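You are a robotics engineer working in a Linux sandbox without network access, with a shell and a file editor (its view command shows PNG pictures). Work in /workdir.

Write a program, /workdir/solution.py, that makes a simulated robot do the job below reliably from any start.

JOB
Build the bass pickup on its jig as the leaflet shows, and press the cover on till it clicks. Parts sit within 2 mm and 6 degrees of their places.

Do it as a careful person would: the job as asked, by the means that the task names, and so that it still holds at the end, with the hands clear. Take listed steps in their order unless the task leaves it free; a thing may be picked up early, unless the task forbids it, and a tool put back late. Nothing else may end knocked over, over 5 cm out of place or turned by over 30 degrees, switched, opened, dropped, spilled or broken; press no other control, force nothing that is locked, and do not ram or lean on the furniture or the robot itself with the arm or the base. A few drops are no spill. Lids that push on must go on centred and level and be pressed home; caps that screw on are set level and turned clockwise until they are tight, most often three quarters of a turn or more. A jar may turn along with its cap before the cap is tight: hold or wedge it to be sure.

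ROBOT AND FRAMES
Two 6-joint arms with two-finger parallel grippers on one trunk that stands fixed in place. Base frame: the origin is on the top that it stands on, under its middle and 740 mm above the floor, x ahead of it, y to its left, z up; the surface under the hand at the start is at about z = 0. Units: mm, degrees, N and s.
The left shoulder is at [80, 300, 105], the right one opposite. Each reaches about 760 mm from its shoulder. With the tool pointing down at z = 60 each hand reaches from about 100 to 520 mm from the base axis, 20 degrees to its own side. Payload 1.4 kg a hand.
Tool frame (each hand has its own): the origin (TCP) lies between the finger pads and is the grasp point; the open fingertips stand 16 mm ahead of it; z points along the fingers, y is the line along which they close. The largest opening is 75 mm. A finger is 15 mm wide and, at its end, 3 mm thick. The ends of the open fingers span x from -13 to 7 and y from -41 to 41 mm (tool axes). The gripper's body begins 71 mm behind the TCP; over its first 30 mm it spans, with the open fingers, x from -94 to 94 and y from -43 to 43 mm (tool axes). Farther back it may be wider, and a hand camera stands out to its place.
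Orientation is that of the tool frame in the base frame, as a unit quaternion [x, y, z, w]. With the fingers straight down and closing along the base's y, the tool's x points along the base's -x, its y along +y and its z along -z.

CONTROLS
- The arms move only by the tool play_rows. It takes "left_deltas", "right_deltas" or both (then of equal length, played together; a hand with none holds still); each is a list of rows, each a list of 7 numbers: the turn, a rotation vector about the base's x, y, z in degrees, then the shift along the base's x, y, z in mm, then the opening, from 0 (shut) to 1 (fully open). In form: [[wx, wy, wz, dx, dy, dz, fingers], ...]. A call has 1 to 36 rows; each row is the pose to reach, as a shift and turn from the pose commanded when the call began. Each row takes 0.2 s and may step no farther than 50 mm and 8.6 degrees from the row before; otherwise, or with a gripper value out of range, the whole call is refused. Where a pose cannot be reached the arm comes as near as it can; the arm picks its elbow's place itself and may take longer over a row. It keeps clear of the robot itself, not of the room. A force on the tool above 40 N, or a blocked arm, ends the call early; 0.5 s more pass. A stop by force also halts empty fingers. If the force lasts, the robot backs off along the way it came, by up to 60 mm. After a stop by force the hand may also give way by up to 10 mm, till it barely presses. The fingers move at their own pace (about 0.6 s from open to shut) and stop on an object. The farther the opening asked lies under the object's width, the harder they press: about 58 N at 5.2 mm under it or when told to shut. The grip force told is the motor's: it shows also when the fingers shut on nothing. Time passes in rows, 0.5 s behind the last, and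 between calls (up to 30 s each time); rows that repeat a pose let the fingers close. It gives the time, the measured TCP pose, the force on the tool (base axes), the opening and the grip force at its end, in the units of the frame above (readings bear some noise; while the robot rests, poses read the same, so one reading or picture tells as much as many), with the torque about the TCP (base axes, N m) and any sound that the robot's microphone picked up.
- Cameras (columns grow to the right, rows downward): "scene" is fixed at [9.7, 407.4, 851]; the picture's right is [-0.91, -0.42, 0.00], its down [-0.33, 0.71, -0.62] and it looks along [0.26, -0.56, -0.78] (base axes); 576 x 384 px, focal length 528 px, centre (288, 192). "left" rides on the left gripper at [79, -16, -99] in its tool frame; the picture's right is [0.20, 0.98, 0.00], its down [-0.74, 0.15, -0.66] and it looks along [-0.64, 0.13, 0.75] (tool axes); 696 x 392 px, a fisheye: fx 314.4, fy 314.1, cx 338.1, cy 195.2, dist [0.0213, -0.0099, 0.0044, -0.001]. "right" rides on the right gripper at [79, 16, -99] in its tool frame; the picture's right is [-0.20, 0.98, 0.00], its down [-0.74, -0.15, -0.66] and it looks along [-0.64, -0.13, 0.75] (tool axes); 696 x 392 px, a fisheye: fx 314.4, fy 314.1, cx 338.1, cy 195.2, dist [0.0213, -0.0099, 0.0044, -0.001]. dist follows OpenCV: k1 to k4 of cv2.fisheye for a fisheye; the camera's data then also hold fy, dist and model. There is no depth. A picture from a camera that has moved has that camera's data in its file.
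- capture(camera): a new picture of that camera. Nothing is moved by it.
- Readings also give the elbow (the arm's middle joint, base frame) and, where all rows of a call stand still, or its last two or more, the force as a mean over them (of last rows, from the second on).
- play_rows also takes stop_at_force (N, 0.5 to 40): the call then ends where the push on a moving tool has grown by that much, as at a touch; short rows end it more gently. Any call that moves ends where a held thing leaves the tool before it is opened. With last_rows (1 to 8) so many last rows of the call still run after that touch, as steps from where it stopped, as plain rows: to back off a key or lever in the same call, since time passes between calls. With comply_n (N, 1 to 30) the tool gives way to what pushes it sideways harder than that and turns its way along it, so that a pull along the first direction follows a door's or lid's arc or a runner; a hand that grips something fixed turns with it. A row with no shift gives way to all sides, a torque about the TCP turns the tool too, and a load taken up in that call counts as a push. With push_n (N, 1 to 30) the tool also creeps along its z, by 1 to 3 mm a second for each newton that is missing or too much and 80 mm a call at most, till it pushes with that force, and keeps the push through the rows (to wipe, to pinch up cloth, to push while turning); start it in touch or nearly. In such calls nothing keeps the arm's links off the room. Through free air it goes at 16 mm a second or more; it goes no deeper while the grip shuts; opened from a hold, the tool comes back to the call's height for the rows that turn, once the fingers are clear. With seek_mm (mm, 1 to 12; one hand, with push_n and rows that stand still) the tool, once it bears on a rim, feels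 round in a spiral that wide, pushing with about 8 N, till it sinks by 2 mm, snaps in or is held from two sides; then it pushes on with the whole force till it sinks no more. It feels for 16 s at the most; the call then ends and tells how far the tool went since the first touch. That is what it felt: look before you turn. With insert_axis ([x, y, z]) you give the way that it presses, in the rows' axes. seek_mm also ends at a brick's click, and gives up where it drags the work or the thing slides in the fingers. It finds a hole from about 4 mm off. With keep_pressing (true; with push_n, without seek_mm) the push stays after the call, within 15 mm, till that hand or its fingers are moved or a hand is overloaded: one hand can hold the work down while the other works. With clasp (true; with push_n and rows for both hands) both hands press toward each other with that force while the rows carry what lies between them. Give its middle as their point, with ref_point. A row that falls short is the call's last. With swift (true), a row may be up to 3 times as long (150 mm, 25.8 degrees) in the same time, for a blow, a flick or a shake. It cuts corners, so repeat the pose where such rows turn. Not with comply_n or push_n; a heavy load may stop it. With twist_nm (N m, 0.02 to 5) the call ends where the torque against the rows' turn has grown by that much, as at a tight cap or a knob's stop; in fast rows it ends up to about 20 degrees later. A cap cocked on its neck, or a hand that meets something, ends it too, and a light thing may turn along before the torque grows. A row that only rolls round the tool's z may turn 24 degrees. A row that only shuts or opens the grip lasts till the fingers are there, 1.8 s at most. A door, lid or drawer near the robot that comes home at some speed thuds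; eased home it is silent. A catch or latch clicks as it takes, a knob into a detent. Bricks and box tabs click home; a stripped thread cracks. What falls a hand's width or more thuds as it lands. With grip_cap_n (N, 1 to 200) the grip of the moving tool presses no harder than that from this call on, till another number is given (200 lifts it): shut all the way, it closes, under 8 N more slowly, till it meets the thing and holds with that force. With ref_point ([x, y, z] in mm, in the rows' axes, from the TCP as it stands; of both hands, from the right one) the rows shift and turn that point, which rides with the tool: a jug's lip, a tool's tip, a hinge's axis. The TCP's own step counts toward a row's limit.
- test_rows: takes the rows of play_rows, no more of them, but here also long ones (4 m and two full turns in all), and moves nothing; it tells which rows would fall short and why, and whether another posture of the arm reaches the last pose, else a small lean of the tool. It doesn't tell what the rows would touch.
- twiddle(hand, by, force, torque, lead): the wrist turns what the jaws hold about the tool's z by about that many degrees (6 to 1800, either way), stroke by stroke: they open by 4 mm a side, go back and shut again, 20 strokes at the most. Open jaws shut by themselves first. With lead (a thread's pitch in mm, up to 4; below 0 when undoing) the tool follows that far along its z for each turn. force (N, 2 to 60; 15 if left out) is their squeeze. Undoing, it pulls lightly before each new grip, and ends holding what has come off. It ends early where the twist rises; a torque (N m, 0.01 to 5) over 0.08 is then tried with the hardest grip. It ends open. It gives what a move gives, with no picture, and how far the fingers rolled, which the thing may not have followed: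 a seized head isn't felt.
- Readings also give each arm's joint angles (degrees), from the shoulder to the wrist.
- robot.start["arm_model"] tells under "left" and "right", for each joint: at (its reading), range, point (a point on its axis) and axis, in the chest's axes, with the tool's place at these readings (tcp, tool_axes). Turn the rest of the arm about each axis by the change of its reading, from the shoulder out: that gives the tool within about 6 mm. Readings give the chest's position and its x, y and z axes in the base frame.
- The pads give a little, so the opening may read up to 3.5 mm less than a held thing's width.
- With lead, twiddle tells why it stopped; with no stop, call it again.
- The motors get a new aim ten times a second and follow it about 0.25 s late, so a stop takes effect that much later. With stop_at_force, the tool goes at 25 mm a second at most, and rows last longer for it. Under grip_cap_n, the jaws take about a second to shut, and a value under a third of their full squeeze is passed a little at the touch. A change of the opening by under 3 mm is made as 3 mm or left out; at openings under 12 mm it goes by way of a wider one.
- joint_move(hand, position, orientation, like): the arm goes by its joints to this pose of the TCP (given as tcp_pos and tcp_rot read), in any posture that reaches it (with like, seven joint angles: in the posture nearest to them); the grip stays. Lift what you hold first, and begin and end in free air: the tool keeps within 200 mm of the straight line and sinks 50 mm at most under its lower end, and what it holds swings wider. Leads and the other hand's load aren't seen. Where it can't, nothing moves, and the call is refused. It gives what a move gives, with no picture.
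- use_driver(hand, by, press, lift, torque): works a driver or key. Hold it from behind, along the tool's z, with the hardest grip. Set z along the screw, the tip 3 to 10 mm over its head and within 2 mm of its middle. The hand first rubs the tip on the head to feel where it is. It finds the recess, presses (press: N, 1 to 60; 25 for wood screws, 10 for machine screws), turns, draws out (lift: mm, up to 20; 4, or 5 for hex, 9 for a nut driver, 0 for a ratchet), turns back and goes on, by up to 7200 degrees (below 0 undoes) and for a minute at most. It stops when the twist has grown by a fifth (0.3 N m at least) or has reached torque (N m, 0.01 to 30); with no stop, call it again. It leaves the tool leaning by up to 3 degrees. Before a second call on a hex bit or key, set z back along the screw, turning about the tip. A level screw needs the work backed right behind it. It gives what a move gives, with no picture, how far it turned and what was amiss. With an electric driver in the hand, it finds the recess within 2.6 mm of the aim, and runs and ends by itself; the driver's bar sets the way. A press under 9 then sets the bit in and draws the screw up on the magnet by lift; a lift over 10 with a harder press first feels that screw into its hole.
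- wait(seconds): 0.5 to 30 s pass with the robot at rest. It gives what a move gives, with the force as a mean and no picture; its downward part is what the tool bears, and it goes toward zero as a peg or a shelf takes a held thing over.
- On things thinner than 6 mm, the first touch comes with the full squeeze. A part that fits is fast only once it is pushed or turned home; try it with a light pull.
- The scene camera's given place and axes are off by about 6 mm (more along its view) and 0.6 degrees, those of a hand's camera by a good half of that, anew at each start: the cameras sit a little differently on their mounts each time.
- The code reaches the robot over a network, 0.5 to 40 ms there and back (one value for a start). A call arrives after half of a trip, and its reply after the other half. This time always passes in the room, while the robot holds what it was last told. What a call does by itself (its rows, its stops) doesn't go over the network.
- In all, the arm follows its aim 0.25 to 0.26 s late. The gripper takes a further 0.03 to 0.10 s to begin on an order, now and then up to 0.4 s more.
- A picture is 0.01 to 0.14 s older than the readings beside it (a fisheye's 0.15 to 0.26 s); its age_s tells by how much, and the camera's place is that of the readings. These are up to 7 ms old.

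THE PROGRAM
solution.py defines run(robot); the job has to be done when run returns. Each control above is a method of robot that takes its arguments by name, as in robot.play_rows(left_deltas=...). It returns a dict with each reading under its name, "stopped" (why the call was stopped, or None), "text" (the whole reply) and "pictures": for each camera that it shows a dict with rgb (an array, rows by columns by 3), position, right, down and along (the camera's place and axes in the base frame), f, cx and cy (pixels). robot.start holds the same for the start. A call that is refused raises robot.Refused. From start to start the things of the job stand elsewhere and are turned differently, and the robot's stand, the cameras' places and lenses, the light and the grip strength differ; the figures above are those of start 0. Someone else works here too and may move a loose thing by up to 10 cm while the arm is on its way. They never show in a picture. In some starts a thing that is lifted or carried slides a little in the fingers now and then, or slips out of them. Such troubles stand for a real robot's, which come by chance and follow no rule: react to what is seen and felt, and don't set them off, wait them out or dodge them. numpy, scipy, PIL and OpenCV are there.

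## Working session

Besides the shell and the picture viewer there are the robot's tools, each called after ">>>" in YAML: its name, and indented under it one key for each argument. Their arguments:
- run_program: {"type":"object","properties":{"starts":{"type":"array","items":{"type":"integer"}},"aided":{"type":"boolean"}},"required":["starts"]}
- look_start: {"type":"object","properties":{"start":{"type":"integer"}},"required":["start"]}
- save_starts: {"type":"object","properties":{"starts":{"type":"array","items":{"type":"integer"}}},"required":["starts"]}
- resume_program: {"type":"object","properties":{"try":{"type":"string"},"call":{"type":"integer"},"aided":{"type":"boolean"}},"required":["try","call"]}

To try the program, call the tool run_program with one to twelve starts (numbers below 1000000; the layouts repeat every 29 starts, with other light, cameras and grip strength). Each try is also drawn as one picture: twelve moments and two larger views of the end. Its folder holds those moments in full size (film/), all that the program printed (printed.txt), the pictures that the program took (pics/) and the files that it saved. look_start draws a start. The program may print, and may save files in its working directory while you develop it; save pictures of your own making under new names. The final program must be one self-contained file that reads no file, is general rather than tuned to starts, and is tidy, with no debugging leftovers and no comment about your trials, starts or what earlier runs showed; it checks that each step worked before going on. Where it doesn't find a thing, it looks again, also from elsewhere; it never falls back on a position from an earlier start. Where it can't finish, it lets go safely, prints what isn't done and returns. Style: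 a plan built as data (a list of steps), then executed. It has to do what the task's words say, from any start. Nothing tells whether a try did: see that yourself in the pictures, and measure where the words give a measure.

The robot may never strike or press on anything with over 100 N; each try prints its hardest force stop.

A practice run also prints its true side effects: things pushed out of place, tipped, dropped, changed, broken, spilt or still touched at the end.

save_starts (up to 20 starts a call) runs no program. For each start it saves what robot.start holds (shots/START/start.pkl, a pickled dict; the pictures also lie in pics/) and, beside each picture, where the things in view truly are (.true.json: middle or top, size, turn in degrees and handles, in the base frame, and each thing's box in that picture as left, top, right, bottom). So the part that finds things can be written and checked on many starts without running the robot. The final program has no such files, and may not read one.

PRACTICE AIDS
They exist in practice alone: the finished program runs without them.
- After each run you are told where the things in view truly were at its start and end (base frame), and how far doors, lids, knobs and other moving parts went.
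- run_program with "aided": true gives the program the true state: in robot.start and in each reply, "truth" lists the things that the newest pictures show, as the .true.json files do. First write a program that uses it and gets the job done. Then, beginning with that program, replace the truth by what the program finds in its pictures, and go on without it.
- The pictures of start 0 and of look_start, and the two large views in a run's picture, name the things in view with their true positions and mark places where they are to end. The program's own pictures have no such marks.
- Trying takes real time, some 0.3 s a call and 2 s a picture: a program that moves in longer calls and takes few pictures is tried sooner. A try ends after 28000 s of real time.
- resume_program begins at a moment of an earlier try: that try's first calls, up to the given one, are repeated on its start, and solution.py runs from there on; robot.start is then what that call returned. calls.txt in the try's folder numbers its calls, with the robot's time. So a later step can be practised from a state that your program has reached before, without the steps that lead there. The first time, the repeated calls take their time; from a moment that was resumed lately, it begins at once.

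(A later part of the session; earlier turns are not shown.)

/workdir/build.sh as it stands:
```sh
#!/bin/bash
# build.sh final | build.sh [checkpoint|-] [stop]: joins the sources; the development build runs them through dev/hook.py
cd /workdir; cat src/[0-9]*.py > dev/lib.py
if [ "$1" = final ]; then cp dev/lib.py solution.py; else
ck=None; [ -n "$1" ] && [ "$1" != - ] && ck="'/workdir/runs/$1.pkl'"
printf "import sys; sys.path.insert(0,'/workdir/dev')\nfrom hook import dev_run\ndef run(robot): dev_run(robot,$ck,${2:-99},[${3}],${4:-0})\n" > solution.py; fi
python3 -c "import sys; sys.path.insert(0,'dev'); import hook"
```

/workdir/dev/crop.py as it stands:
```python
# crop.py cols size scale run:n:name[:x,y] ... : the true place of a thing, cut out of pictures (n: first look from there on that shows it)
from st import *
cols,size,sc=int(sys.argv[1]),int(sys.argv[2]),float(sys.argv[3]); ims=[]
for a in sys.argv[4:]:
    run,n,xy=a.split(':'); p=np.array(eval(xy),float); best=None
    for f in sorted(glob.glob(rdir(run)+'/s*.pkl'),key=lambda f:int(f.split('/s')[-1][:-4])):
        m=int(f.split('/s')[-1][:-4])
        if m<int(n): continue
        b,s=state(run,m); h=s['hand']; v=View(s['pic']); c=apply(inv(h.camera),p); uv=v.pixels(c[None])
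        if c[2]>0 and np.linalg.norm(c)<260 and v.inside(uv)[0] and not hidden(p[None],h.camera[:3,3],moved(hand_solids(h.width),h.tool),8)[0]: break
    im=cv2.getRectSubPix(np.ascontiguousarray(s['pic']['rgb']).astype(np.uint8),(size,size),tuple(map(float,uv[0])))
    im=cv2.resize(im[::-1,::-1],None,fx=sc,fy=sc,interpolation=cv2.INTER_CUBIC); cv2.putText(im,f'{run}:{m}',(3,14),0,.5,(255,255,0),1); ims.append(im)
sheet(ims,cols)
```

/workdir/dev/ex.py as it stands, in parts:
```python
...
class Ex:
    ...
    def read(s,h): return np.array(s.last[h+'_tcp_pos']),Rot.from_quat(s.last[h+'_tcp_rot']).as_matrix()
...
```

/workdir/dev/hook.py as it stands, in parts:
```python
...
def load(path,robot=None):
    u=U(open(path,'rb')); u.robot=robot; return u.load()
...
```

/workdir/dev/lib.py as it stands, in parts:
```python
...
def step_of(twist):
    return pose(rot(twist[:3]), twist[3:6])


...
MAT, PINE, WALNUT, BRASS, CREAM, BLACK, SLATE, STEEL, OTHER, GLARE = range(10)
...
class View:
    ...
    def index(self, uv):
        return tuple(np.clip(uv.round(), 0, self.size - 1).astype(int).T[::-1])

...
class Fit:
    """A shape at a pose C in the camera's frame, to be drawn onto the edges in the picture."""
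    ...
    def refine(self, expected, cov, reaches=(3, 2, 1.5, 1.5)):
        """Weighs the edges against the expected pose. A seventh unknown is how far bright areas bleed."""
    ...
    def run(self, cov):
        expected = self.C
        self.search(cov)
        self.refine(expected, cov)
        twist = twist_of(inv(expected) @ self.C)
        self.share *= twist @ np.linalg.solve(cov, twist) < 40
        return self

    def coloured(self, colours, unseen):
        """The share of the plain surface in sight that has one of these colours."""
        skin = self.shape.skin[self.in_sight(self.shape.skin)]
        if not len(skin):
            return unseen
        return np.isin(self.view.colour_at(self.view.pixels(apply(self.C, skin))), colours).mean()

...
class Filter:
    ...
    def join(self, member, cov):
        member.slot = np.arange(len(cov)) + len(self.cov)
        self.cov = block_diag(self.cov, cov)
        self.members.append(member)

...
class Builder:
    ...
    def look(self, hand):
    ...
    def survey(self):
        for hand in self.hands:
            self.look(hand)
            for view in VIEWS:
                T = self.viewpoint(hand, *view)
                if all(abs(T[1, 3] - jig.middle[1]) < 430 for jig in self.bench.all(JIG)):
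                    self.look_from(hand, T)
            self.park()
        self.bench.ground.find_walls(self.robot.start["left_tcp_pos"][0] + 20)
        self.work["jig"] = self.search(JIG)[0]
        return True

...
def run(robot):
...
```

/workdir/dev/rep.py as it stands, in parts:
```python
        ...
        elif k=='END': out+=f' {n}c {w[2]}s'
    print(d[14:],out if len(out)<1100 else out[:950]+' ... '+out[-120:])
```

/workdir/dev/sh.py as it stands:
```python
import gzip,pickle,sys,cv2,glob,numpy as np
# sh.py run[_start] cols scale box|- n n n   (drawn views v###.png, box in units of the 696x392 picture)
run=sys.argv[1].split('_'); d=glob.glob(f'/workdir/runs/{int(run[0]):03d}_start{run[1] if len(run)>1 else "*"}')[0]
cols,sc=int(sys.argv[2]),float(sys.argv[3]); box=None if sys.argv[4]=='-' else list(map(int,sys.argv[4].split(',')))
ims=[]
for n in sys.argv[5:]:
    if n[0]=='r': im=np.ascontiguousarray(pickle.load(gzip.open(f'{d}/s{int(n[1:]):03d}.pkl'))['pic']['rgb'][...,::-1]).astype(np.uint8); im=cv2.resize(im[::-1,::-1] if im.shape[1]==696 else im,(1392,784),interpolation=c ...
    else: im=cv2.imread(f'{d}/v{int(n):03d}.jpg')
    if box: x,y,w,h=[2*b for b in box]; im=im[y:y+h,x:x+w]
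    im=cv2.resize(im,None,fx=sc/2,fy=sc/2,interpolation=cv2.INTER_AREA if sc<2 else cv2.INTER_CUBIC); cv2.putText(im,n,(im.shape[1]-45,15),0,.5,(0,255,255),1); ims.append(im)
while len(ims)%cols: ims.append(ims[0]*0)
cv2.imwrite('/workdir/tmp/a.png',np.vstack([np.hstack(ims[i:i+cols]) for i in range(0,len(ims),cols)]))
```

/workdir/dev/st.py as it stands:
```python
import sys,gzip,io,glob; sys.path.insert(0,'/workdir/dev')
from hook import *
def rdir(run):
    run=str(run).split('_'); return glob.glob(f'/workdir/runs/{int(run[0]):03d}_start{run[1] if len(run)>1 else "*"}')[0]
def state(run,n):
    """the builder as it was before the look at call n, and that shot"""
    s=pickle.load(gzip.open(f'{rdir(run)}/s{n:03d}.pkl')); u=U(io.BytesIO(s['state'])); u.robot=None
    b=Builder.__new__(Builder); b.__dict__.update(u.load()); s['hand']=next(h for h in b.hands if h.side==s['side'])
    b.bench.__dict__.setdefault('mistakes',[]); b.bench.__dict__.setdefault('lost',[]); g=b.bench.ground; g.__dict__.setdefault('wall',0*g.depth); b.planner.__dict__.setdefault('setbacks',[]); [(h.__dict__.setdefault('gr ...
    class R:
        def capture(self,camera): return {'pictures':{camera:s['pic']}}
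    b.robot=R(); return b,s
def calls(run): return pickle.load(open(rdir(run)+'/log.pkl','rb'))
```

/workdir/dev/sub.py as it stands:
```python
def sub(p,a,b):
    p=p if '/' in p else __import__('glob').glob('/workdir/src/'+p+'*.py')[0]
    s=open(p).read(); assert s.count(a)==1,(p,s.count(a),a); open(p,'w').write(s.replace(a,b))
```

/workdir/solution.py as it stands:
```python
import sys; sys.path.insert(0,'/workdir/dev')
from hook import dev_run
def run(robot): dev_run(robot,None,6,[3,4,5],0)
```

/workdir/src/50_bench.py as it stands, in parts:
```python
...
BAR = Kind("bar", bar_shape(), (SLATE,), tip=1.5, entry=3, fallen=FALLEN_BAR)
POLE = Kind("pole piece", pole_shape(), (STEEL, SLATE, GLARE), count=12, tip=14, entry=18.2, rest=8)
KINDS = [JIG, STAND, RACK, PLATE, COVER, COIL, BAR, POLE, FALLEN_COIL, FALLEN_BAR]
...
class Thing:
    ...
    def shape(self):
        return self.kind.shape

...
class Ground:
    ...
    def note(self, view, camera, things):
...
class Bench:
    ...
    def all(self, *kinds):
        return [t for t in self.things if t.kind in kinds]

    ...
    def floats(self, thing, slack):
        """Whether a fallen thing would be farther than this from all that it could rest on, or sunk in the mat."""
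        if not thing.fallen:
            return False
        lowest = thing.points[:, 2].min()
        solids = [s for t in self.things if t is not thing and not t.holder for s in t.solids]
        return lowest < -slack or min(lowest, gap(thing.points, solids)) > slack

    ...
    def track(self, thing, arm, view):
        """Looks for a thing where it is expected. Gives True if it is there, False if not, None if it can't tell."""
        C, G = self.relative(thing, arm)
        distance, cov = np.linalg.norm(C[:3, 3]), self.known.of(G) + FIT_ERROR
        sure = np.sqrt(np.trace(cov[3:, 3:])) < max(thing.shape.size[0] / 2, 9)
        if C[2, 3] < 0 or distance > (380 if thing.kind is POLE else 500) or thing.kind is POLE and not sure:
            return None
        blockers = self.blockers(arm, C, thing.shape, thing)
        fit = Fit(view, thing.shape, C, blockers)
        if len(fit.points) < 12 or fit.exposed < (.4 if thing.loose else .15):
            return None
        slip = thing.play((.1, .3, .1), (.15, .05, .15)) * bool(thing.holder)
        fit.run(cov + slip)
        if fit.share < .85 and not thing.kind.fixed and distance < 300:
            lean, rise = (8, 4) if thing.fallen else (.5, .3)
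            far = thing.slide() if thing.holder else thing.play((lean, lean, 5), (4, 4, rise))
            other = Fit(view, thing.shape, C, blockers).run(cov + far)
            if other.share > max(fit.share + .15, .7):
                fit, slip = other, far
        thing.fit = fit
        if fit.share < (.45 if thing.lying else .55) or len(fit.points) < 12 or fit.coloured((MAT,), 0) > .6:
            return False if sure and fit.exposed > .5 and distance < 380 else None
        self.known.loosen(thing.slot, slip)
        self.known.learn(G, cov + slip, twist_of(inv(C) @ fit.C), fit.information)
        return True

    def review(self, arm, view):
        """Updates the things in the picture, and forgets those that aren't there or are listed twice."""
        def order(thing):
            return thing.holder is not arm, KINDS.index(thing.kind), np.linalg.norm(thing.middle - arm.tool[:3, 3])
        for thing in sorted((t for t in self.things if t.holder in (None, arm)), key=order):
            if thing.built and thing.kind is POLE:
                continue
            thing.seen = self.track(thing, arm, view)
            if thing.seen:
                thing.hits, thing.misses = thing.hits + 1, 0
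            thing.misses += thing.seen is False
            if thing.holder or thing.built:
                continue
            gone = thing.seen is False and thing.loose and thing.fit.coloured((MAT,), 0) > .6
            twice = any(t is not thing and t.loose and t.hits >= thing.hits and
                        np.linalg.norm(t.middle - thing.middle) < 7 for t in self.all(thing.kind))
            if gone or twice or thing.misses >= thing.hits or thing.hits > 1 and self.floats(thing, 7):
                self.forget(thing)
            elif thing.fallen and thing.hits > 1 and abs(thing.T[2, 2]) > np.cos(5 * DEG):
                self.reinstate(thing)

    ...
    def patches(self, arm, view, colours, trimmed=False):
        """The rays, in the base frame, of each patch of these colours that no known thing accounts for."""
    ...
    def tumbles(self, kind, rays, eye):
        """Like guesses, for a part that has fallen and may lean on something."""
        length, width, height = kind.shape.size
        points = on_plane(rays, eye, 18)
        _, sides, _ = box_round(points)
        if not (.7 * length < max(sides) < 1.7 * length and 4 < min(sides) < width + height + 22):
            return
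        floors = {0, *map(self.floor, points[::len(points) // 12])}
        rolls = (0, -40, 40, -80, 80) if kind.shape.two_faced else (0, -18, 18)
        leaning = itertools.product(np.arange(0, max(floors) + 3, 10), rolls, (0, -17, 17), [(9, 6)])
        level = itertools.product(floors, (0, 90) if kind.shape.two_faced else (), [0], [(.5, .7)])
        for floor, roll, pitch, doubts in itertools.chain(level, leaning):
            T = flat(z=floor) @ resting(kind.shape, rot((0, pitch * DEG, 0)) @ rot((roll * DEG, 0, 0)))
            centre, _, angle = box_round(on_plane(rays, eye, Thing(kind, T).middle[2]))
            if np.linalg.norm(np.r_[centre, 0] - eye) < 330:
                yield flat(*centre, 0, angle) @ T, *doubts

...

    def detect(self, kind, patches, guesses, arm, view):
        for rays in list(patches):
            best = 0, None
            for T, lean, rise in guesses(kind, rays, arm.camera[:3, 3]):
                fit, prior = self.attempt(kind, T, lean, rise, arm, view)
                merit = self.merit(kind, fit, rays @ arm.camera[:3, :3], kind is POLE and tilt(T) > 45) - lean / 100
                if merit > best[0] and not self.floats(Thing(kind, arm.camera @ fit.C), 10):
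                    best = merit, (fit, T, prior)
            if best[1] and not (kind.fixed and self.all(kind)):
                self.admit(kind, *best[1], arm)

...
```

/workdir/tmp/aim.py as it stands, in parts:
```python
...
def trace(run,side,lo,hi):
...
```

View /workdir/tmp/a.png

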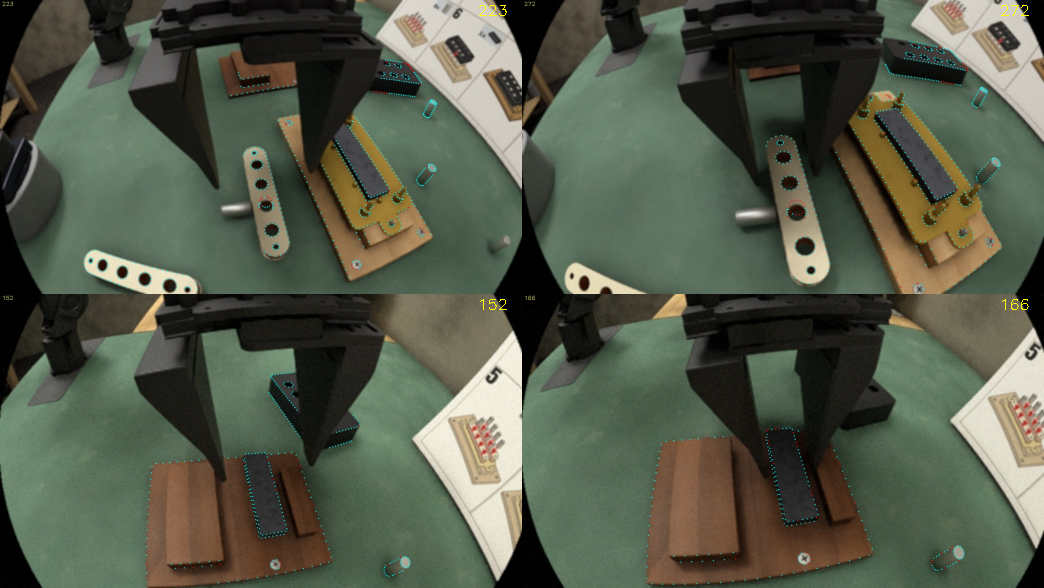

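```bash
cd /workdir; python3 - <<'E'
import sys; sys.path.insert(0,'dev')
from sub import sub
sub('50','''        for kind in KINDS:
            if len(self.all(kind)) < kind.count:
                self.detect(kind, self.patches(arm, view, kind.colours), self.guesses, arm, view)
        for kind in self.lost:
            if kind is not POLE and len(self.all(kind, kind.fallen)) < kind.count:
                kind = kind.fallen or kind
                self.detect(kind, self.patches(arm, view, kind.colours, trimmed=True), self.tumbles, arm, view)
''','''        for kind in KINDS:
            ways = [(kind, False, self.guesses)]
            if kind in self.lost and kind is not POLE:
                ways.insert(0 if kind is BAR else 1, (kind.fallen or kind, True, self.tumbles))
            for form, trimmed, guesses in ways:
                if len(self.all(kind)) + sum(t.hits > 1 or form is not kind for t in self.all(kind.fallen)) < kind.count:
                    self.detect(form, self.patches(arm, view, form.colours, trimmed), guesses, arm, view)
''')
E
grep -n "def discover" -A12 src/50_bench.py | head -5
```

```text
438:    def discover(self, arm, view):
439-        """Adds the missing things that the picture shows."""
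440-        for kind in KINDS:
441-            ways = [(kind, False, self.guesses)]
442-            if kind in self.lost and kind is not POLE:
```

```bash
cd /workdir; python3 - <<'E'
import sys; sys.path.insert(0,'dev')
from sub import sub
s=open('src/50_bench.py').read()
a=s.index('        for kind in KINDS:\n            ways'); b=s.index('    def detect(self')
s=s[:a]+'''        for kind in self.lost:
            if kind is not POLE and len(self.all(kind, kind.fallen)) < kind.count:
                kind = kind.fallen or kind
                self.detect(kind, self.patches(arm, view, kind.colours, trimmed=True), self.tumbles, arm, view)
        for kind in KINDS:
            if len(self.all(kind)) < kind.count:
                self.detect(kind, self.patches(arm, view, kind.colours), self.guesses, arm, view)

'''+s[b:]
open('src/50_bench.py','w').write(s)
sub('50','''(0, 90) if kind.shape.two_faced else (), [0]''','''(0, 90) if kind.shape.two_faced else [0], [0]''')
sub('50','''            if gone or twice or thing.misses >= thing.hits or thing.hits > 1 and self.floats(thing, 7):
''','''            missed = thing.misses >= (min(thing.hits, 4) if thing.loose else thing.hits)
            if gone or twice or missed or thing.hits > 1 and self.floats(thing, 7):
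''')
E
./build.sh - 99 2,6,8,10,12,13,14 1
```

```text
(no output)
```

>>> run_program:
  starts: [5,7,25,24,2,17]
  aided: true

```text
start 5: the program ran to its end; ended at 1728 s after 1217 calls; force stops 0; side effects: none; picture: runs/028_start5/film.png
truly, at the start (base frame, mm): brass base plate middle [191.0, -44.0, 9.0], turned -74.0 degrees; alnico bar middle [358.0, 235.0, 18.0], turned -90.0 degrees; wound coil middle [90.0, -47.0, 6.0], turned 90.0 degrees; wound coil middle [441.0, -128.0, 6.0], turned 59.0 degrees; pole piece middle [497.0, 165.0, 11.0], turned -129.0 degrees; pole piece middle [242.0, 146.0, 11.0], turned -58.0 degrees; pole piece middle [399.0, 112.0, 11.0], turned -57.0 degrees; pole piece middle [415.0, 215.0, 11.0], turned -88.0 degrees; pole piece middle [302.0, -8.0, 20.0], turned 162.0 degrees; pole piece middle [297.0, 30.0, 20.0], turned 80.0 degrees; pole piece middle [115.0, -167.0, 11.0], turned 133.0 degrees; pole piece middle [318.0, -247.0, 11.0], turned -61.0 degrees; pickup cover middle [434.0, 6.0, 11.0], turned 117.0 degrees; knurled post nut middle [398.0, -285.0, 5.0], turned 90.0 degrees; knurled post nut middle [458.0, -285.0, 5.0], turned 90.0 degrees; bridge bar middle [438.0, -345.0, 5.0], turned -90.0 degrees
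truly, at the end (base frame, mm): brass base plate middle [328.0, 50.0, 29.0], turned -90.0 degrees; alnico bar middle [328.0, 50.0, 26.0], turned -90.0 degrees; wound coil middle [343.0, 50.0, 35.0], turned 90.0 degrees; wound coil middle [312.0, 50.0, 35.0], turned 90.0 degrees; pole piece middle [327.0, 72.0, 40.0], turned -79.0 degrees; pickup cover middle [436.0, 49.0, 11.0], turned 90.0 degrees; brass saddle middle [258.0, -345.0, 8.0], turned -84.0 degrees; brass saddle middle [318.0, -345.0, 8.0], turned -94.0 degrees; brass saddle middle [258.0, -285.0, 8.0], turned -99.0 degrees; brass saddle middle [318.0, -285.0, 8.0], turned -79.0 degrees; red bass body middle [383.0, -624.0, 32.0], turned -90.0 degrees; knurled post nut middle [398.0, -285.0, 5.0], turned 90.0 degrees; bridge bar middle [438.0, -345.0, 5.0], turned -90.0 degrees; knurled post nut middle [458.0, -285.0, 5.0], turned 90.0 degrees; bridge leaflet middle [642.0, -480.0, 133.0], turned -90.0 degrees
1217 The pickup is built and its cover has clicked.

start 7: the program ran to its end; ended at 1045 s after 938 calls; force stops 0; side effects: none; picture: runs/028_start7/film.png
truly, at the start (base frame, mm): brass base plate middle [218.0, 79.0, 19.0], turned -31.0 degrees; alnico bar middle [334.0, 46.0, 8.0], turned -82.0 degrees; wound coil middle [419.0, -305.0, 6.0], turned 13.0 degrees; wound coil middle [172.0, -98.0, 6.0], turned -32.0 degrees; pole piece middle [213.0, -225.0, 11.0], turned -97.0 degrees; pole piece middle [417.0, -35.0, 11.0], turned 1.0 degrees; pole piece middle [466.0, -103.0, 11.0], turned -36.0 degrees; pole piece middle [256.0, -121.0, 11.0], turned -178.0 degrees; pole piece middle [302.0, -161.0, 20.0], turned -69.0 degrees; pole piece middle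 [254.0, -175.0, 11.0], turned -72.0 degrees; pole piece middle [335.0, -455.0, 11.0], turned 170.0 degrees; pole piece middle [437.0, -162.0, 11.0], turned 155.0 degrees; pickup cover middle [406.0, 141.0, 11.0], turned 102.0 degrees; knurled post nut middle [398.0, -485.0, 5.0], turned 90.0 degrees; knurled post nut middle [458.0, -485.0, 5.0], turned 90.0 degrees; brass saddle middle [318.0, -485.0, 8.0], turned -79.0 degrees
truly, at the end (base frame, mm): brass base plate middle [328.0, -150.0, 29.0], turned -90.0 degrees; pickup cover middle [328.0, -150.0, 33.0], turned 90.0 degrees; brass saddle middle [258.0, -485.0, 8.0], turned -99.0 degrees; brass saddle middle [258.0, -545.0, 8.0], turned -84.0 degrees; brass saddle middle [318.0, -485.0, 8.0], turned -79.0 degrees; brass saddle middle [318.0, -545.0, 8.0], turned -94.0 degrees; knurled post nut middle [398.0, -485.0, 5.0], turned 90.0 degrees; bridge bar middle [438.0, -545.0, 5.0], turned -90.0 degrees; knurled post nut middle [458.0, -485.0, 5.0], turned 90.0 degrees; red bass body middle [383.0, -824.0, 32.0], turned -90.0 degrees
938 The pickup is built and its cover has clicked.

start 25: the program ran to its end; ended at 1163 s after 1086 calls; force stops 0; side effects: none; picture: runs/028_start25/film.png
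truly, at the start (base frame, mm): brass base plate middle [393.0, 247.0, 20.0], turned -111.0 degrees; alnico bar middle [358.0, 390.0, 18.0], turned -91.0 degrees; wound coil middle [387.0, 286.0, 6.0], turned 166.0 degrees; wound coil middle [159.0, 202.0, 6.0], turned 78.0 degrees; pole piece middle [179.0, -50.0, 11.0], turned -179.0 degrees; pole piece middle [506.0, 33.0, 11.0], turned -74.0 degrees; pole piece middle [511.0, 307.0, 11.0], turned 148.0 degrees; pole piece middle [244.0, 230.0, 11.0], turned 56.0 degrees; pole piece middle [205.0, 30.0, 11.0], turned 165.0 degrees; pole piece middle [366.0, 86.0, 11.0], turned -35.0 degrees; pole piece middle [236.0, 163.0, 11.0], turned 69.0 degrees; pole piece middle [425.0, -33.0, 11.0], turned -27.0 degrees; pickup cover middle [329.0, 528.0, 11.0], turned -65.0 degrees; bridge bar middle [438.0, -195.0, 5.0], turned -90.0 degrees; brass saddle middle [318.0, -195.0, 8.0], turned -94.0 degrees; red bass body middle [383.0, -474.0, 32.0], turned -90.0 degrees
truly, at the end (base frame, mm): brass base plate middle [328.0, 200.0, 29.0], turned 90.0 degrees; wound coil middle [313.0, 200.0, 35.0], turned 90.0 degrees; pole piece middle [313.0, 229.0, 34.0], turned 165.0 degrees; pole piece middle [313.0, 191.0, 34.0], turned -14.0 degrees; pole piece middle [343.0, 229.0, 34.0], turned -122.0 degrees; pole piece middle [343.0, 191.0, 34.0], turned 51.0 degrees; pole piece middle [313.0, 210.0, 34.0], turned 98.0 degrees; pole piece middle [343.0, 172.0, 34.0], turned -49.0 degrees; pole piece middle [343.0, 210.0, 34.0], turned 68.0 degrees; pole piece middle [313.0, 172.0, 34.0], turned -101.0 degrees; pickup cover middle [328.0, 200.0, 33.0], turned -90.0 degrees; red bass body middle [383.0, -474.0, 32.0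], turned -90.0 degrees; brass saddle middle [318.0, -195.0, 8.0], turned -94.0 degrees; brass saddle middle [318.0, -135.0, 8.0], turned -79.0 degrees; bridge bar middle [438.0, -195.0, 5.0], turned -90.0 degrees; knurled post nut middle [398.0, -135.0, 5.0], turned 90.0 degrees
1086 The pickup is built and its cover has clicked.

start 24: the program ran to its end; ended at 703 s after 399 calls; force stops 0; side effects: none; picture: runs/028_start24/film.png
truly, at the start (base frame, mm): brass base plate middle [274.0, 224.0, 12.0], turned 146.0 degrees; alnico bar middle [358.0, 135.0, 18.0], turned -90.0 degrees; wound coil middle [426.0, -215.0, 6.0], turned 178.0 degrees; wound coil middle [459.0, -10.0, 6.0], turned -126.0 degrees; pole piece middle [335.0, -162.0, 11.0], turned -179.0 degrees; pole piece middle [308.0, -347.0, 11.0], turned 104.0 degrees; pole piece middle [356.0, -95.0, 20.0], turned 61.0 degrees; pole piece middle [401.0, -131.0, 11.0], turned 64.0 degrees; pole piece middle [401.0, 38.0, 11.0], turned -146.0 degrees; pole piece middle [412.0, -283.0, 11.0], turned 9.0 degrees; pickup cover middle [163.0, 10.0, 11.0], turned -33.0 degrees; knurled post nut middle [398.0, -385.0, 5.0], turned 90.0 degrees; knurled post nut middle [458.0, -385.0, 5.0], turned 90.0 degrees; brass saddle middle [318.0, -385.0, 8.0], turned -79.0 degrees; bridge bar middle [438.0, -445.0, 5.0], turned -90.0 degrees; brass saddle middle [258.0, -385.0, 8.0], turned -99.0 degrees
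truly, at the end (base frame, mm): brass base plate middle [287.0, 27.0, 20.0], turned 88.0 degrees; alnico bar middle [358.0, 135.0, 18.0], turned -90.0 degrees; wound coil middle [426.0, -215.0, 6.0], turned 178.0 degrees; wound coil middle [459.0, -10.0, 6.0], turned -126.0 degrees; pole piece middle [335.0, -162.0, 11.0], turned -179.0 degrees; pole piece middle [308.0, -347.0, 11.0], turned 104.0 degrees; pole piece middle [412.0, -283.0, 11.0], turned 9.0 degrees; pickup cover middle [163.0, 10.0, 11.0], turned -33.0 degrees; brass saddle middle [258.0, -445.0, 8.0], turned -84.0 degrees; brass saddle middle [258.0, -385.0, 8.0], turned -99.0 degrees; brass saddle middle [318.0, -445.0, 8.0], turned -94.0 degrees; brass saddle middle [318.0, -385.0, 8.0], turned -79.0 degrees; knurled post nut middle [398.0, -385.0, 5.0], turned 90.0 degrees; bridge bar middle [438.0, -445.0, 5.0], turned -90.0 degrees; knurled post nut middle [458.0, -385.0, 5.0], turned 90.0 degrees; red bass body middle [383.0, -724.0, 32.0], turned -90.0 degrees
399 The pickup is built and its cover has clicked.

start 2: the program ran to its end; ended at 1282 s after 1010 calls; force stops 0; side effects: none; picture: runs/028_start2/film.png
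truly, at the start (base frame, mm): brass base plate middle [179.0, 120.0, 19.0], turned 45.0 degrees; alnico bar middle [285.0, 197.0, 8.0], turned -81.0 degrees; wound coil middle [335.0, -4.0, 6.0], turned 95.0 degrees; wound coil middle [452.0, -30.0, 6.0], turned 79.0 degrees; pole piece middle [431.0, -295.0, 11.0], turned 164.0 degrees; pole piece middle [414.0, 56.0, 11.0], turned 173.0 degrees; pole piece middle [396.0, -276.0, 11.0], turned 176.0 degrees; pole piece middle [468.0, -151.0, 11.0], turned -56.0 degrees; pole piece middle [411.0, 10.0, 11.0], turned -145.0 degrees; pole piece middle [383.0, -157.0, 11.0], turned -1.0 degrees; pickup cover middle [373.0, 255.0, 11.0], turned 70.0 degrees; knurled post nut middle [408.0, -335.0, 5.0], turned 90.0 degrees; knurled post nut middle [348.0, -335.0, 5.0], turned 90.0 degrees; bridge bar middle [388.0, -395.0, 5.0], turned -90.0 degrees; brass saddle middle [268.0, -335.0, 8.0], turned -79.0 degrees; brass saddle middle [268.0, -395.0, 8.0], turned -94.0 degrees
truly, at the end (base frame, mm): brass base plate middle [278.0, 0.0, 29.0], turned 90.0 degrees; wound coil middle [263.0, 0.0, 35.0], turned 90.0 degrees; wound coil middle [293.0, 0.0, 35.0], turned 90.0 degrees; pole piece middle [293.0, 9.0, 34.0], turned -99.0 degrees; pole piece middle [263.0, 28.0, 34.0], turned -132.0 degrees; pole piece middle [293.0, 28.0, 34.0], turned -36.0 degrees; pole piece middle [263.0, -10.0, 34.0], turned 169.0 degrees; pole piece middle [293.0, -10.0, 34.0], turned -138.0 degrees; pole piece middle [293.0, -29.0, 34.0], turned -54.0 degrees; pole piece middle [263.0, -29.0, 34.0], turned 146.0 degrees; pole piece middle [263.0, 9.0, 34.0], turned 10.0 degrees; pickup cover middle [278.0, 0.0, 33.0], turned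 -90.0 degrees; brass saddle middle [208.0, -395.0, 8.0], turned -84.0 degrees; brass saddle middle [268.0, -395.0, 8.0], turned -94.0 degrees; brass saddle middle [208.0, -335.0, 8.0], turned -99.0 degrees; brass saddle middle [268.0, -335.0, 8.0], turned -79.0 degrees
1010 The pickup is built and its cover has clicked.

start 17: the program ran to its end; ended at 1241 s after 1123 calls; force stops 0; side effects: none; picture: runs/028_start17/film.png
truly, at the start (base frame, mm): brass base plate middle [312.0, 389.0, 9.0], turned -101.0 degrees; alnico bar middle [234.0, 397.0, 8.0], turned -87.0 degrees; wound coil middle [156.0, 100.0, 6.0], turned 15.0 degrees; wound coil middle [306.0, 45.0, 6.0], turned -21.0 degrees; pole piece middle [128.0, 268.0, 11.0], turned 163.0 degrees; pole piece middle [392.0, -6.0, 11.0], turned 178.0 degrees; pole piece middle [301.0, -19.0, 11.0], turned 160.0 degrees; pole piece middle [131.0, 159.0, 11.0], turned -38.0 degrees; pole piece middle [391.0, 101.0, 11.0], turned 90.0 degrees; pole piece middle [237.0, 293.0, 5.0], turned -177.0 degrees; pole piece middle [26.0, 104.0, 11.0], turned -57.0 degrees; pole piece middle [116.0, 28.0, 11.0], turned 71.0 degrees; pickup cover middle [329.0, 227.0, 11.0], turned 26.0 degrees; bridge leaflet middle [542.0, -330.0, 133.0], turned -90.0 degrees; bridge bar middle [338.0, -195.0, 5.0], turned -90.0 degrees; pickup leaflet middle [542.0, 200.0, 133.0], turned -90.0 degrees
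truly, at the end (base frame, mm): brass base plate middle [228.0, 200.0, 29.0], turned 90.0 degrees; wound coil middle [242.0, 200.0, 35.0], turned 90.0 degrees; wound coil middle [213.0, 200.0, 35.0], turned -90.0 degrees; pole piece middle [242.0, 172.0, 34.0], turned 56.0 degrees; pole piece middle [213.0, 191.0, 34.0], turned -138.0 degrees; pole piece middle [213.0, 172.0, 34.0], turned 155.0 degrees; pole piece middle [213.0, 229.0, 34.0], turned -90.0 degrees; pole piece middle [242.0, 191.0, 34.0], turned 121.0 degrees; pole piece middle [213.0, 210.0, 34.0], turned -23.0 degrees; pole piece middle [242.0, 228.0, 34.0], turned -57.0 degrees; pole piece middle [242.0, 210.0, 34.0], turned -117.0 degrees; pickup cover middle [228.0, 200.0, 33.0], turned -90.0 degrees; red bass body middle [283.0, -474.0, 32.0], turned -90.0 degrees; brass saddle middle [218.0, -195.0, 8.0], turned -94.0 degrees; brass saddle middle [158.0, -195.0, 8.0], turned -84.0 degrees; bridge bar middle [338.0, -195.0, 5.0], turned -90.0 degrees
1123 The pickup is built and its cover has clicked.
```

```bash
cd /workdir; sed -i 's/len(out)<1100 else out\[:950\]/len(out)<1500 else out[:1350]/' dev/rep.py; python3 dev/rep.py 28; grep -h CRASH runs/028*/dev.txt | tail -c 600
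```

```text
028_start17  [36] [36] baL260 !55 {287,334,14,-145,4 f279,331,6,4} baL221t4~ baL303+ baL192+ coL219+ coL350+ [303] poL155 !322 {206,167,52,-28,0 f226,291,5,90,182,129,6,90} <337 no hand gets at pole piece.> poL69^+ poL380+ poL277 !459 {243,191,34,121,0 f229,291,5,90,185,135,18,0} poL207 <489 pole piece isn't where it was.> poL207t90~ poL303+ poL202+ poL396 !642 {301,-18,11,160,0 f382,-9,11,0,292,-21,11,0} poL396+ poL447+ poL160t90~ poL170t92~ poL298 !919 {367,349,11,60,0 f360,346,11,0} poL303+ poL299 !995 {213,172,34,155,0 f237,84,11,0} poL279+ [1047] coL271 !1067 {330,228,11,26,0 f321,225,11,0} coL272+ snap@18.9 DONE 1123c 1364s
028_start2  [36] [36] baR435t11 !61 {278,0,29,90,0 f266,-0,21,0} baR364+ baL237+ coL402+ coR466+ [223] poR252 !242 {166,-35,5,173,90 f153,-34,5,90} poL447+ poL421+ poR342 !376 {384,-157,11,-1,0 f372,-157,11,0} poR343+ poR221+ poR422 !503 {405,-110,11,-74,0 f392,-111,11,0} poR382+ poR324+ poR358 !638 {293,-28,34,-54,0 f353,-115,5,90} poL347t90~ poR347t90~ poR303+ poR303 !804 {263,28,34,-132,0 f353,-26,5,90} poR401t90~ poR299+ [924] coL305 !943 {358,225,14,71,4 f347,224,14,3} coL297+ snap@18.0 DONE 1010c 1236s
028_start24  [38] poR338~ poR378~ [120] baL242 <125 base plate isn't where it was.> baL230 !145 {287,27,20,88,25 f291,-5,13,25} baL382t25 <163 base plate isn't where it was.> baR401t26 <171 base plate isn't where it was.> baL383t24 <180 base plate isn't where it was.> baR400t25 <192 base plate isn't where it was.> <398 FAILED no base plate is to be seen> <398 FAILED 'base plate'> <398 FAILED 'base plate'> <398 FAILED 'base plate'> [398] <398 FAILED 'first coil'> <398 FAILED 'first coil'> <398 FAILED 'first coil'> <398 FAILED 'first coil'> <398 FAILED 'second coil'> <398 FAILED 'second coil'> <398 FAILED 'second coil'> <398 FAILED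 'second coil'> [398] <398 FAILED 'base plate'> <398 FAILED 'cover'> DONE 399c 584s
028_start25  [36] [36] baL334 !57 {389,248,25,-110,6 f386,251,17,6} baL329t6+ baL315+ coL327+ coL128+ [215] poL364 !232 {366,87,11,-35,0 f231,172,11,0,358,91,11,0} poL364+ poL191+ poL214 !354 {236,164,11,68,0 f231,173,11,0} poL213+ poL450+ poL293 !479 {276,155,5,10,90 f270,162,5,90} poL484+ poL511+ poL356 !620 {185,-9,5,-155,90 f173,1,5,90} poL255t91~ poL298t90~ poL269+ poL319t90~ poL297 !841 {313,210,34,98,180 f260,150,11,0} poL250+ [895] coL362 !913 {334,468,14,-52,3 f340,473,14,3} coL329~ coL301+ snap@11.9 DONE 1086c 1229s
028_start5  [38] poL353~ poR367~ [113] baR278 !131 {291,47,23,-81,24 f281,42,16,25} baL339t25+ baL295+ coR401+ coL349+ [291] poR343 !313 {313,21,34,165,0 f387,106,11,0,236,55,11,0}+ poL302+ poL380 !407 {313,40,34,80,0 f230,142,11,0} poL232+ poL355+ poL448 !547 {313,41,34,80,0 f401,80,11,0} poL406+ poR245+ poR136 !689 {313,22,34,165,0 f248,-30,11,0} poL380+ <975 FAILED no pole piece is to be seen> [975] coL468 !997 <1216 FAILED no cover is to be seen> <1216 FAILED 'cover'> DONE 1217c 1508s
028_start7  [38] poR287~ [74] baR413t9 !96 {277,-74,20,-80,18 f287,-74,12,18} baR320t18+ baL377+ coR233+ coR369+ [255] poR269 !274 {244,-124,5,-91,90 f262,-175,11,0,253,-82,11,0,251,-126,5,90} poR292+ poR238+ poR178 !398 {313,-141,34,-79,0 f251,-123,4,89,255,-200,11,0} poR219+ poR410+ poR459 !531 {375,-154,11,-64,0 f251,-123,4,88,383,-153,11,0} poR355+ poR451+ poR325 !664 {339,-332,11,-170,0 f349,-331,11,0} poR291+ poR261t88~ poR298 !791 {379,-112,11,103,180 f386,-110,11,0} poR378+ [850] coL384 !874 {404,135,11,102,0 f409,137,11,0} coR560+ snap@19.3 DONE 938c 1119s
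```

```bash
cd /workdir; grep -v "lower\|TEST" runs/028_start24/dev.txt | awk '$1>=145 && $1<=215' | sed 's/look \([lr]\) [0-9.]*s/\1/; s/\b\(po\|co\|ra\|st\)[0-9]\+[?!]\? //g'| cut -c1-110 | head -40; python3 dev/sh.py 28_24 3 0.55 - $(grep look runs/028_start24/dev.txt | awk '$1>=146 && $1<=166 {print $1}' | head -6)
```

```text
145 DROP base plate 11 14
145 PRINT Trying again: dropped on purpose.
145 RECOVER t174.6
149   r ji47! -pole@244,8,11
152   r ji12! ba87 ba97 +base@291,-5,13t25 +pole@246,-65,11
155   r ji43? ba94 ba75 po96
158   r ji59 ba95 po75
158 LANDED base plate [([287.0, 27.0, 20.0], 88.0, 25)] found [([291.0, -5.0, 13.0], 25)]
161 TAKE base plate [291.  -5.  13.] t25 left r382 grip [32.  0. 16.] [  0.   0. 180.] 62.5
163   l ji98 ba0! +coil@459,-13,6 +pole@360,103,16 +pole@403,36,11 +pole@331,-162,11 -coil@459,-46,6 -bar@361,
163 PRINT Trying again: the base plate isn't where it was.
163 RECOVER t214.8
166   l ji98 ba86 +pole@244,8,11 +pole@399,-133,11 -pole@398,-165,11 -pole@360,103,16
169 TAKE base plate [291.  27.  13.] t26 right r401 grip [-9.  0. 17.] [ 0. 12.  0.] 62.5
171   r ji45? ba18! ba81 +coil@458,-47,6 +bar@361,101,19 +pole@402,3,11 -pole@403,36,11 -coil@459,-13,6 -pole@
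171 PRINT Trying again: the base plate isn't where it was.
171 RECOVER t236.1
174   r ji9? ba85 ba67 +pole@247,-64,11
178 TAKE base plate [291.  -5.  13.] t24 left r383 grip [35. -0. 17.] [ 16.  -0. 179.] 62.5
180   l ji95 ba13? ba31! +coil@459,-13,6 +pole@403,36,11 -pole@403,3,11 -coil@459,-47,6 -pole@247,-64,11
180 PRINT Trying again: the base plate isn't where it was.
180 RECOVER t259.9
183   l ji78 ba74 +base@290,27,13t25 +coil@422,-217,6 +pole@244,8,11 +pole@160,-96,11 -coil@421,-248,5 -pole@1
186   l ji96 ba70 po98
190 TAKE base plate [290.  27.  13.] t25 right r400 grip [-9.  0. 17.] [ 0. 12.  0.] 62.5
192   r ji42? ba80 ba29! +pole@402,3,11 -pole@403,36,11 -pole@244,8,11
192 PRINT Trying again: the base plate isn't where it was.
192 RECOVER t285.4
195   r ji32! ba77 +pole@159,-128,11 +pole@246,-65,11 +pole@398,-166,11 -pole@399,-134,11 -pole@160,-96,11
201   l ji71 ba49! +pole@244,8,11 +pole@399,-133,11 -pole@398,-166,11 -pole@244,-24,12 -pole@402,3,11
204   l ji67 ba43! +pole@160,-96,11 +pole@246,-33,11 -pole@159,-128,11 -pole@246,-65,11
207   l ji70 ba46! po100
210   l ji67 ba94 +bar@363,135,16 -bar@361,101,18
213   l ji73 ba92
```

View /workdir/tmp/a.png

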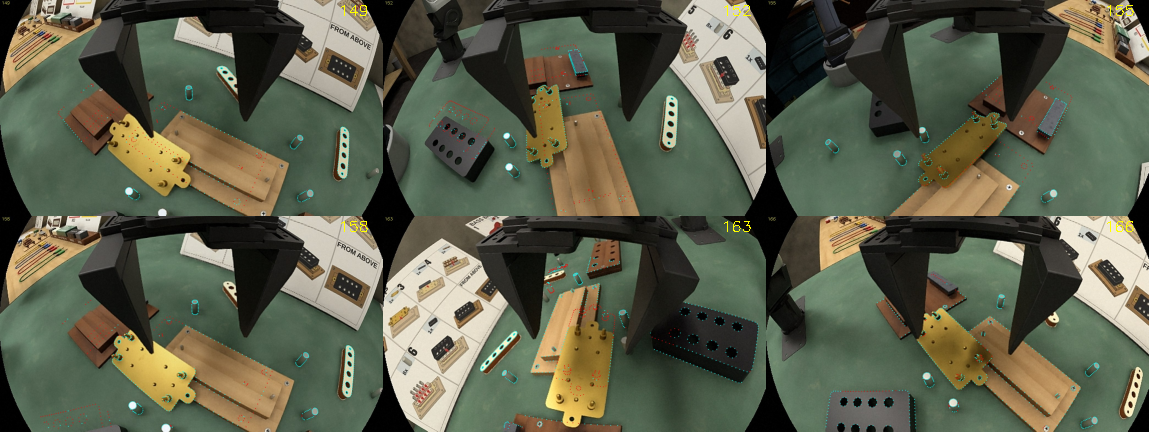

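```bash
cd /workdir; grep -v "lower\|TEST" runs/028_start24/dev.txt | awk '$1<=46' | sed 's/look \([lr]\) [0-9.]*s/\1/' | cut -c1-210 | head -40
```

```text
0 STEP 0 survey () t0.0
1   l ba89 po100 +bar@359,136,15 +pole@399,42,11
3   l ji92 st99 ba96 co99 po100 +jig@327,-50,10 +stan@313,135,2 +base@278,225,4t3 +cove@163,13,11 +pole@302,25,23
5   l ba93 ji100 st99 ba99 co100 po98
7   l ba84 st99 ba98 co99
9   l ba76 po98 ji95 st98 co88 po100 ra100 co100 po92 +rack@278,-240,8 +coil@458,-12,6 +pole@158,-96,11
11   l ba76 ji95 st98 co85 po100 ra100 co100 po93
13   l ba99 po97 ji91 st98 po93 ra100 co100 +coil@421,-216,6
15   l ba91 po100 co100
17   r ji62 co14? co100 co100 po96 po93 +coil@422,-260,6 +coil@456,-58,6 +pole@398,-175,11 +pole@406,-328,11 -coil@421,-216,6
19   r ba47? ji61 st37? co13? ra77 po96 po96 po100 +pole@157,-128,11 +pole@302,-378,11 +pole@404,-316,11 -pole@397,-174,11 -pole@408,-327,11 -pole@159,-96,11 -coil@422,-259,6
21   r ji59 co28! ra45! po96 po98 +pole@300,-369,11 -pole@302,-378,11 -pole@302,23,20
23   r ji17! co17! ra20! co64 co33? po93
25   r ji59 st51? ba12? co13! co31? co25? po100 po97 +pole@356,-114,15 +pole@300,0,23
27   r ba31! ji18! st9? ba29? ra16? co16? po97 po95 po98 po98 po98 +pole@335,-188,11 +pole@400,-159,11 +pole@404,9,11 -cove@161,14,11 -pole@400,38,11
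29   r ba46? ji10! st19? po96 po93 po95 po84 po90 po100 co100 +coil@426,-248,6 -coil@455,-56,6
31   r po96 po90 po96 co100 co100 po97 +coil@456,-50,6 +pole@304,-387,11 -coil@458,-11,6
33   r po96 co100
35   r po100 -pole@304,-387,11
37   r ra30! po97 co36! po97 po98 +pole@328,-196,11 +pole@406,-320,11 -pole@403,-327,11 -pole@397,-171,11 -pole@335,-196,11
38 jig 326,-49,9.6 y89 t0 h9; stand 311,136,2.5 y-1 t0 h6; rack 278,-238,8.1 y89 t0 h4; base  276,226,4.1 y145 t3 h3; coil 418,-258,6.0 y178 t1 h3; coil 456,-49,6.0 y54 t0 h1; bar 358,136,18.1 y89 t0 h7; pole  
38 STEP 1 clear_jig () t58.0
40 TAKE pole piece [ 353. -132.   17.] t0 right r338 grip [ 0.  0. 30.] [ 0.  0. 36.] 22.5
42   r ba41! ji13! st32! po88 po95 po96 co100 co100 po93 po98 po94 +pole@398,-168,11
```

```bash
cd /workdir; cat dev/replay.py; for d in runs/0{19,2}*; do [ -f $d/dev.txt ] && awk -v d=${d#runs/} '$2=="look" && $3=="r" && !n++ {s=$5" "$6" "$7" "$8} $2=="look" && $3=="r" && n==2 {s=s" | "$5" "$6" "$7} $2=="STEP" && $3==1 {print d,s; exit}' $d/dev.txt; done | sed 's/[+-][a-z]*@[^ ]*//g; s/_start/_/' | awk '!s[substr($1,5)]++' | column -c 200
```

```text
# replay.py run upto : the looks of a run again, from the start, with the present code (no handling)
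from st import *
run=sys.argv[1]; upto=int(sys.argv[2]); L=calls(run); start=pickle.load(open('/workdir/shots/%d/start.pkl'%int(rdir(run).split('start')[1]),'rb'))
class R:
    def capture(self,camera): return {'pictures':{camera:self.pic}}
r=R(); r.start=start; b=Builder(r)
for i,(n,kw,rep) in enumerate(L[:upto],1):
    if n=='capture':
        r.pic=pickle.load(gzip.open(f'{rdir(run)}/s{i:03d}.pkl'))['pic']; b.look(b.hands[kw['camera']=='right'])
    else:
        for h in b.hands: h.note(rep)
print(describe(b.bench))bash: column: command not found
```

```bash
cd /workdir; cat > tmp/reg.py <<'E'
# replays the survey's looks with the present code; tells the first fits of the right camera and how far it was off
import sys; sys.path.insert(0,'dev')
from st import *
from multiprocessing import Pool
def one(d):
    st=int(d.split('start')[1]); L=pickle.load(open(d+'/log.pkl','rb')); p=f'/workdir/shots/{st}/start.pkl'
    if not os.path.exists(p): return f'{st} no shot'
    class R:
        def capture(self,camera): return {'pictures':{camera:self.pic}}
    r=R(); r.start=pickle.load(open(p,'rb')); b=Builder(r); upto=next(int(l.split()[0]) for l in open(d+'/dev.txt') if ' STEP 1 ' in l); out=[]; bad=0; t0=time.time(); first=None
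    for i,(n,kw,rep) in enumerate(L[:upto],1):
        if n=='capture':
            r.pic=pickle.load(gzip.open(f'{d}/s{i:03d}.pkl'))['pic']; h=b.hands[kw['camera']=='right']; old=list(b.bench.things); v=b.look(h)
            if h.side=='right':
                F=[t for t in old if t.fit is not None and t.fit.view is v and t.kind is not POLE]
                if len(out)<2: out.append(' '.join(f"{t.kind.name[:2]}{t.fit.share*100:.0f}{'' if t.seen else '?'}" for t in F))
                bad+=sum(not t.seen for t in F)
        elif 'left_tcp_pos' in rep:
            for h in b.hands: h.note(rep)
    h=b.hands[1]; off=(h.tool-h.read)[:3,3]-(b.hands[0].tool-b.hands[0].read)[:3,3]
    return f"{d[14:].replace('_start','_')} bad{bad} {time.time()-t0:.0f}s n{len(b.bench.things)} {' | '.join(out)}"
D={}
for d in sorted(glob.glob('/workdir/runs/0*')):
    if int(d[14:17])>=19 and os.path.exists(d+'/s001.pkl') and os.path.exists(d+'/log.pkl'): D[d.split('start')[1]]=d
D=list(D.values()) if len(sys.argv)<2 else [rdir(a) for a in sys.argv[1:]]
for o in Pool(2).map(one,D): print(o)
E
ls shots | wc -l; time python3 tmp/reg.py 2>&1 | tail -40
```

```text
40
020_0 bad0 7s n16  | ji88 st90 ba95 ra100 co100
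019_10 bad0 6s n16 ji97 co100 | ba88 ji94 st88 ra100 co100
027_12 bad0 6s n16  | ra100 ji98
028_17 bad2 7s n15  | ji91 ra7? co41?
019_20 bad0 9s n16  | 
022_3 bad0 7s n16 co100 | ji98 ra100 ba94 co100
027_4 bad5 6s n15  | ji94 st87 co100 co100 ra100
028_5 bad0 6s n16 co100 co100 | co100 ji98 ba98 ra100
028_7 bad0 8s n16 ji98 | ba90 ba94 st86 co100 ji92 co100
022_9 bad0 7s n16 co100 | ji94 ba92 ra100
020_1 bad5 7s n15 co100 ji97 | st0? ba83 co100 ji93
020_13 bad0 7s n16 co100 | ba88 ra100
020_14 bad1 7s n15 co100 ji90? | co95 ba83 ji98 st92 ba96 co98
027_15 bad0 6s n16  | ra100 co100
020_16 bad0 6s n15 co100 | ba91 ji98 st89 co99 ra100
020_18 bad0 6s n16 co99 co100 | co96 ji96 st97 ba98 ra100 co100
020_19 bad0 6s n16 co99 | ji97 co100 ra100
020_21 bad0 6s n16  | ra100
020_22 bad0 5s n15 co100 co100 | ji97 ba94 ra100
020_23 bad0 6s n16  | 
028_24 bad31 7s n14 ji62 co14? co23? | ba47? ji61 st37? co13? ra77 co30?
028_25 bad0 6s n13  | ra100 co95
027_26 bad0 7s n16  | ra98 co100
027_27 bad0 6s n17 co100 | ji99 ba88 co100 ba89 ra100 co100
026_28 bad0 6s n17 ji91 | ba91 ba91 ji95 st90 co100 ra100 co100
028_2 bad0 5s n16 co100 | ji98 co100 ra100
real	1m29.676s
user	2m48.086s
sys	0m0.878s
```

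```bash
cd /workdir; python3 - <<'E'
import sys; sys.path.insert(0,'dev')
from sub import sub
sub('30','''    def coloured(self, colours, unseen):''','''    def scour(self, cov):
        """Like run, for a very vague pose: the best of the fits from a grid of starts."""
        variances, axes = np.linalg.eigh(cov[3:, 3:])
        ways = cov[:, 3:] @ axes[:, 1:] / np.sqrt(variances[1:])
        starts = (self.C @ step_of(ways @ start) for start in itertools.product((0, -1, 1, -2.2, 2.2), repeat=2))
        fits = (Fit(self.view, self.shape, C, self.blockers).run(cov / 2.5) for C in starts)
        best = max(fits, key=lambda fit: (fit.share - .6) * fit.weights.sum())
        best.refine(self.C, cov, (1.5,))
        return best

    def coloured(self, colours, unseen):''')
sub('50','''        sure = np.sqrt(np.trace(cov[3:, 3:])) < max(thing.shape.size[0] / 2, 9)
''','''        sure = np.sqrt(np.trace(cov[3:, 3:])) < (9 if thing.kind is POLE else 14)
''')
sub('50','''        fit.run(cov + slip)
        if fit.share < .85 and not thing.kind.fixed and distance < 300:
''','''        fit.run(cov + slip)
        if fit.share < .85 and not sure:
            fit = Fit(view, thing.shape, C, blockers).scour(cov)
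        elif fit.share < .85 and not thing.kind.fixed and distance < 300:
''')
sub('50','''        if fit.share < (.45 if thing.lying else .55) or len(fit.points) < 12 or fit.coloured((MAT,), 0) > .6:
''','''        least, points = (.8, 40) if not sure else (.45 if thing.lying else .55, 12)
        if fit.share < least or len(fit.points) < points or fit.coloured((MAT,), 0) > .6:
''')
s=open('tmp/reg.py').read()
s=s.replace("b=Builder(r);","b=Builder(r); K=float(os.environ.get('K',0)); hr=b.hands[1]; hr.errors[:12]+=K*np.sqrt(np.diag(b.bench.known.cov)[hr.slot[:12]])*np.random.default_rng(st).standard_normal(12);")
open('tmp/reg.py','w').write(s)
E
./build.sh - 99; python3 tmp/reg.py 2>&1 | awk '$2!="bad0"'; echo; K=1.2 python3 tmp/reg.py 2>&1 | awk '$2!="bad0"'
```

```text
019_10 bad1 5s n16 ji97? co100 | ba88 ji95 st88 ra100 co100
028_17 bad2 6s n15  | ji91 ra7? co41?
019_20 bad1 8s n16  | 
027_4 bad5 6s n15  | ji94 st87 co100 co100 ra100
020_1 bad5 7s n15 co100 ji97 | st0? ba83 co100 ji93
020_14 bad1 6s n15 co100 ji90? | co95 ba83 ji98 st92 ba96 co98
028_24 bad2 6s n16 ji98? co100 co100 | ba96 ji97 st93 co100 ra100 co100
026_28 bad1 6s n16 ji91? | ba91 ba91 ji96 st90 co100 ra100 co100

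019_10 bad1 5s n16 ji93? co100 | ba88 ji95 st88 ra100 co100
019_20 bad1 8s n16  | 
022_3 bad2 8s n16 ji0? ra0? co100 | ji98 ra99 ba94 co100
020_1 bad5 7s n15 co100 ji99 | st0? ba84 co100 ji93
020_13 bad1 6s n16 ba0? co100 | ba89 ra100
020_14 bad1 6s n15 ji93? | co95 ba81 ji96 st89 ba96 co98
020_18 bad3 7s n16 co42? ji100? ra0? co100 | co96 ji91 st92 ba96 ra100 co100
020_21 bad1 6s n16  | 
028_24 bad1 6s n16 co100 co100 | ba94 ji96 st92 co100 ra100 co100
026_28 bad1 6s n16 ji93? | ba90 ba91 ji95 st92 co100 ra100 co100
```

```bash
cd /workdir; for r in 027_start4 020_start1; do awk '$1<=38 && $2=="look" && /[?!]/' runs/$r/dev.txt | sed 's/look \([lr]\) [0-9.]*s/\1/' | cut -c1-150; done
```

```text
21   r ji96 co100 po100 co100 ra0! po34! po83 po100 +pole@365,-258,11
23   r ji65 st53? co100 co0! ra47!
25   r co91 ji0! st97 po96 co100 po98
7   l st64 ba53? co99 +cove@309,177,11 -cove@300,164,11
11   l st46! ba87 co100 co99 po96 po96 +coil@419,-171,6 +pole@418,-3,11 +pole@457,-53,11 -base@212,-161,14t10
13   l st16! ba95 co75 co99 po96 ji84 +jig@328,-139,10
17   r st0? ba83 po90 co100 ji93 po96 po98 po96 po100 ra98 ba95 +rack@293,-329,8 +base@215,-167,11t9
19   r st15? ba84 po96 ji95 po98 po98 po79 ra99 ba84 po98 +pole@282,-217,11
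23   r st47! ba79 co99 ji96
25   r st35! ba76 co100 po98 ji95 po96 po91
27   r st38! ba86 co99 co100 po91 po95 ji93 po91 po91 po94 po98 ra100
```

```bash
cd /workdir/dev; python3 crop.py 4 130 2 28_5:690:327,72,40 28_5:696:327,72,40 28_5:780:327,72,40 28_5:785:327,72,40 28_5:790:327,72,40 28_5:998:436,49,11 28_5:1003:436,49,11 28_5:1006:436,49,11
```

```text
(no output)
```

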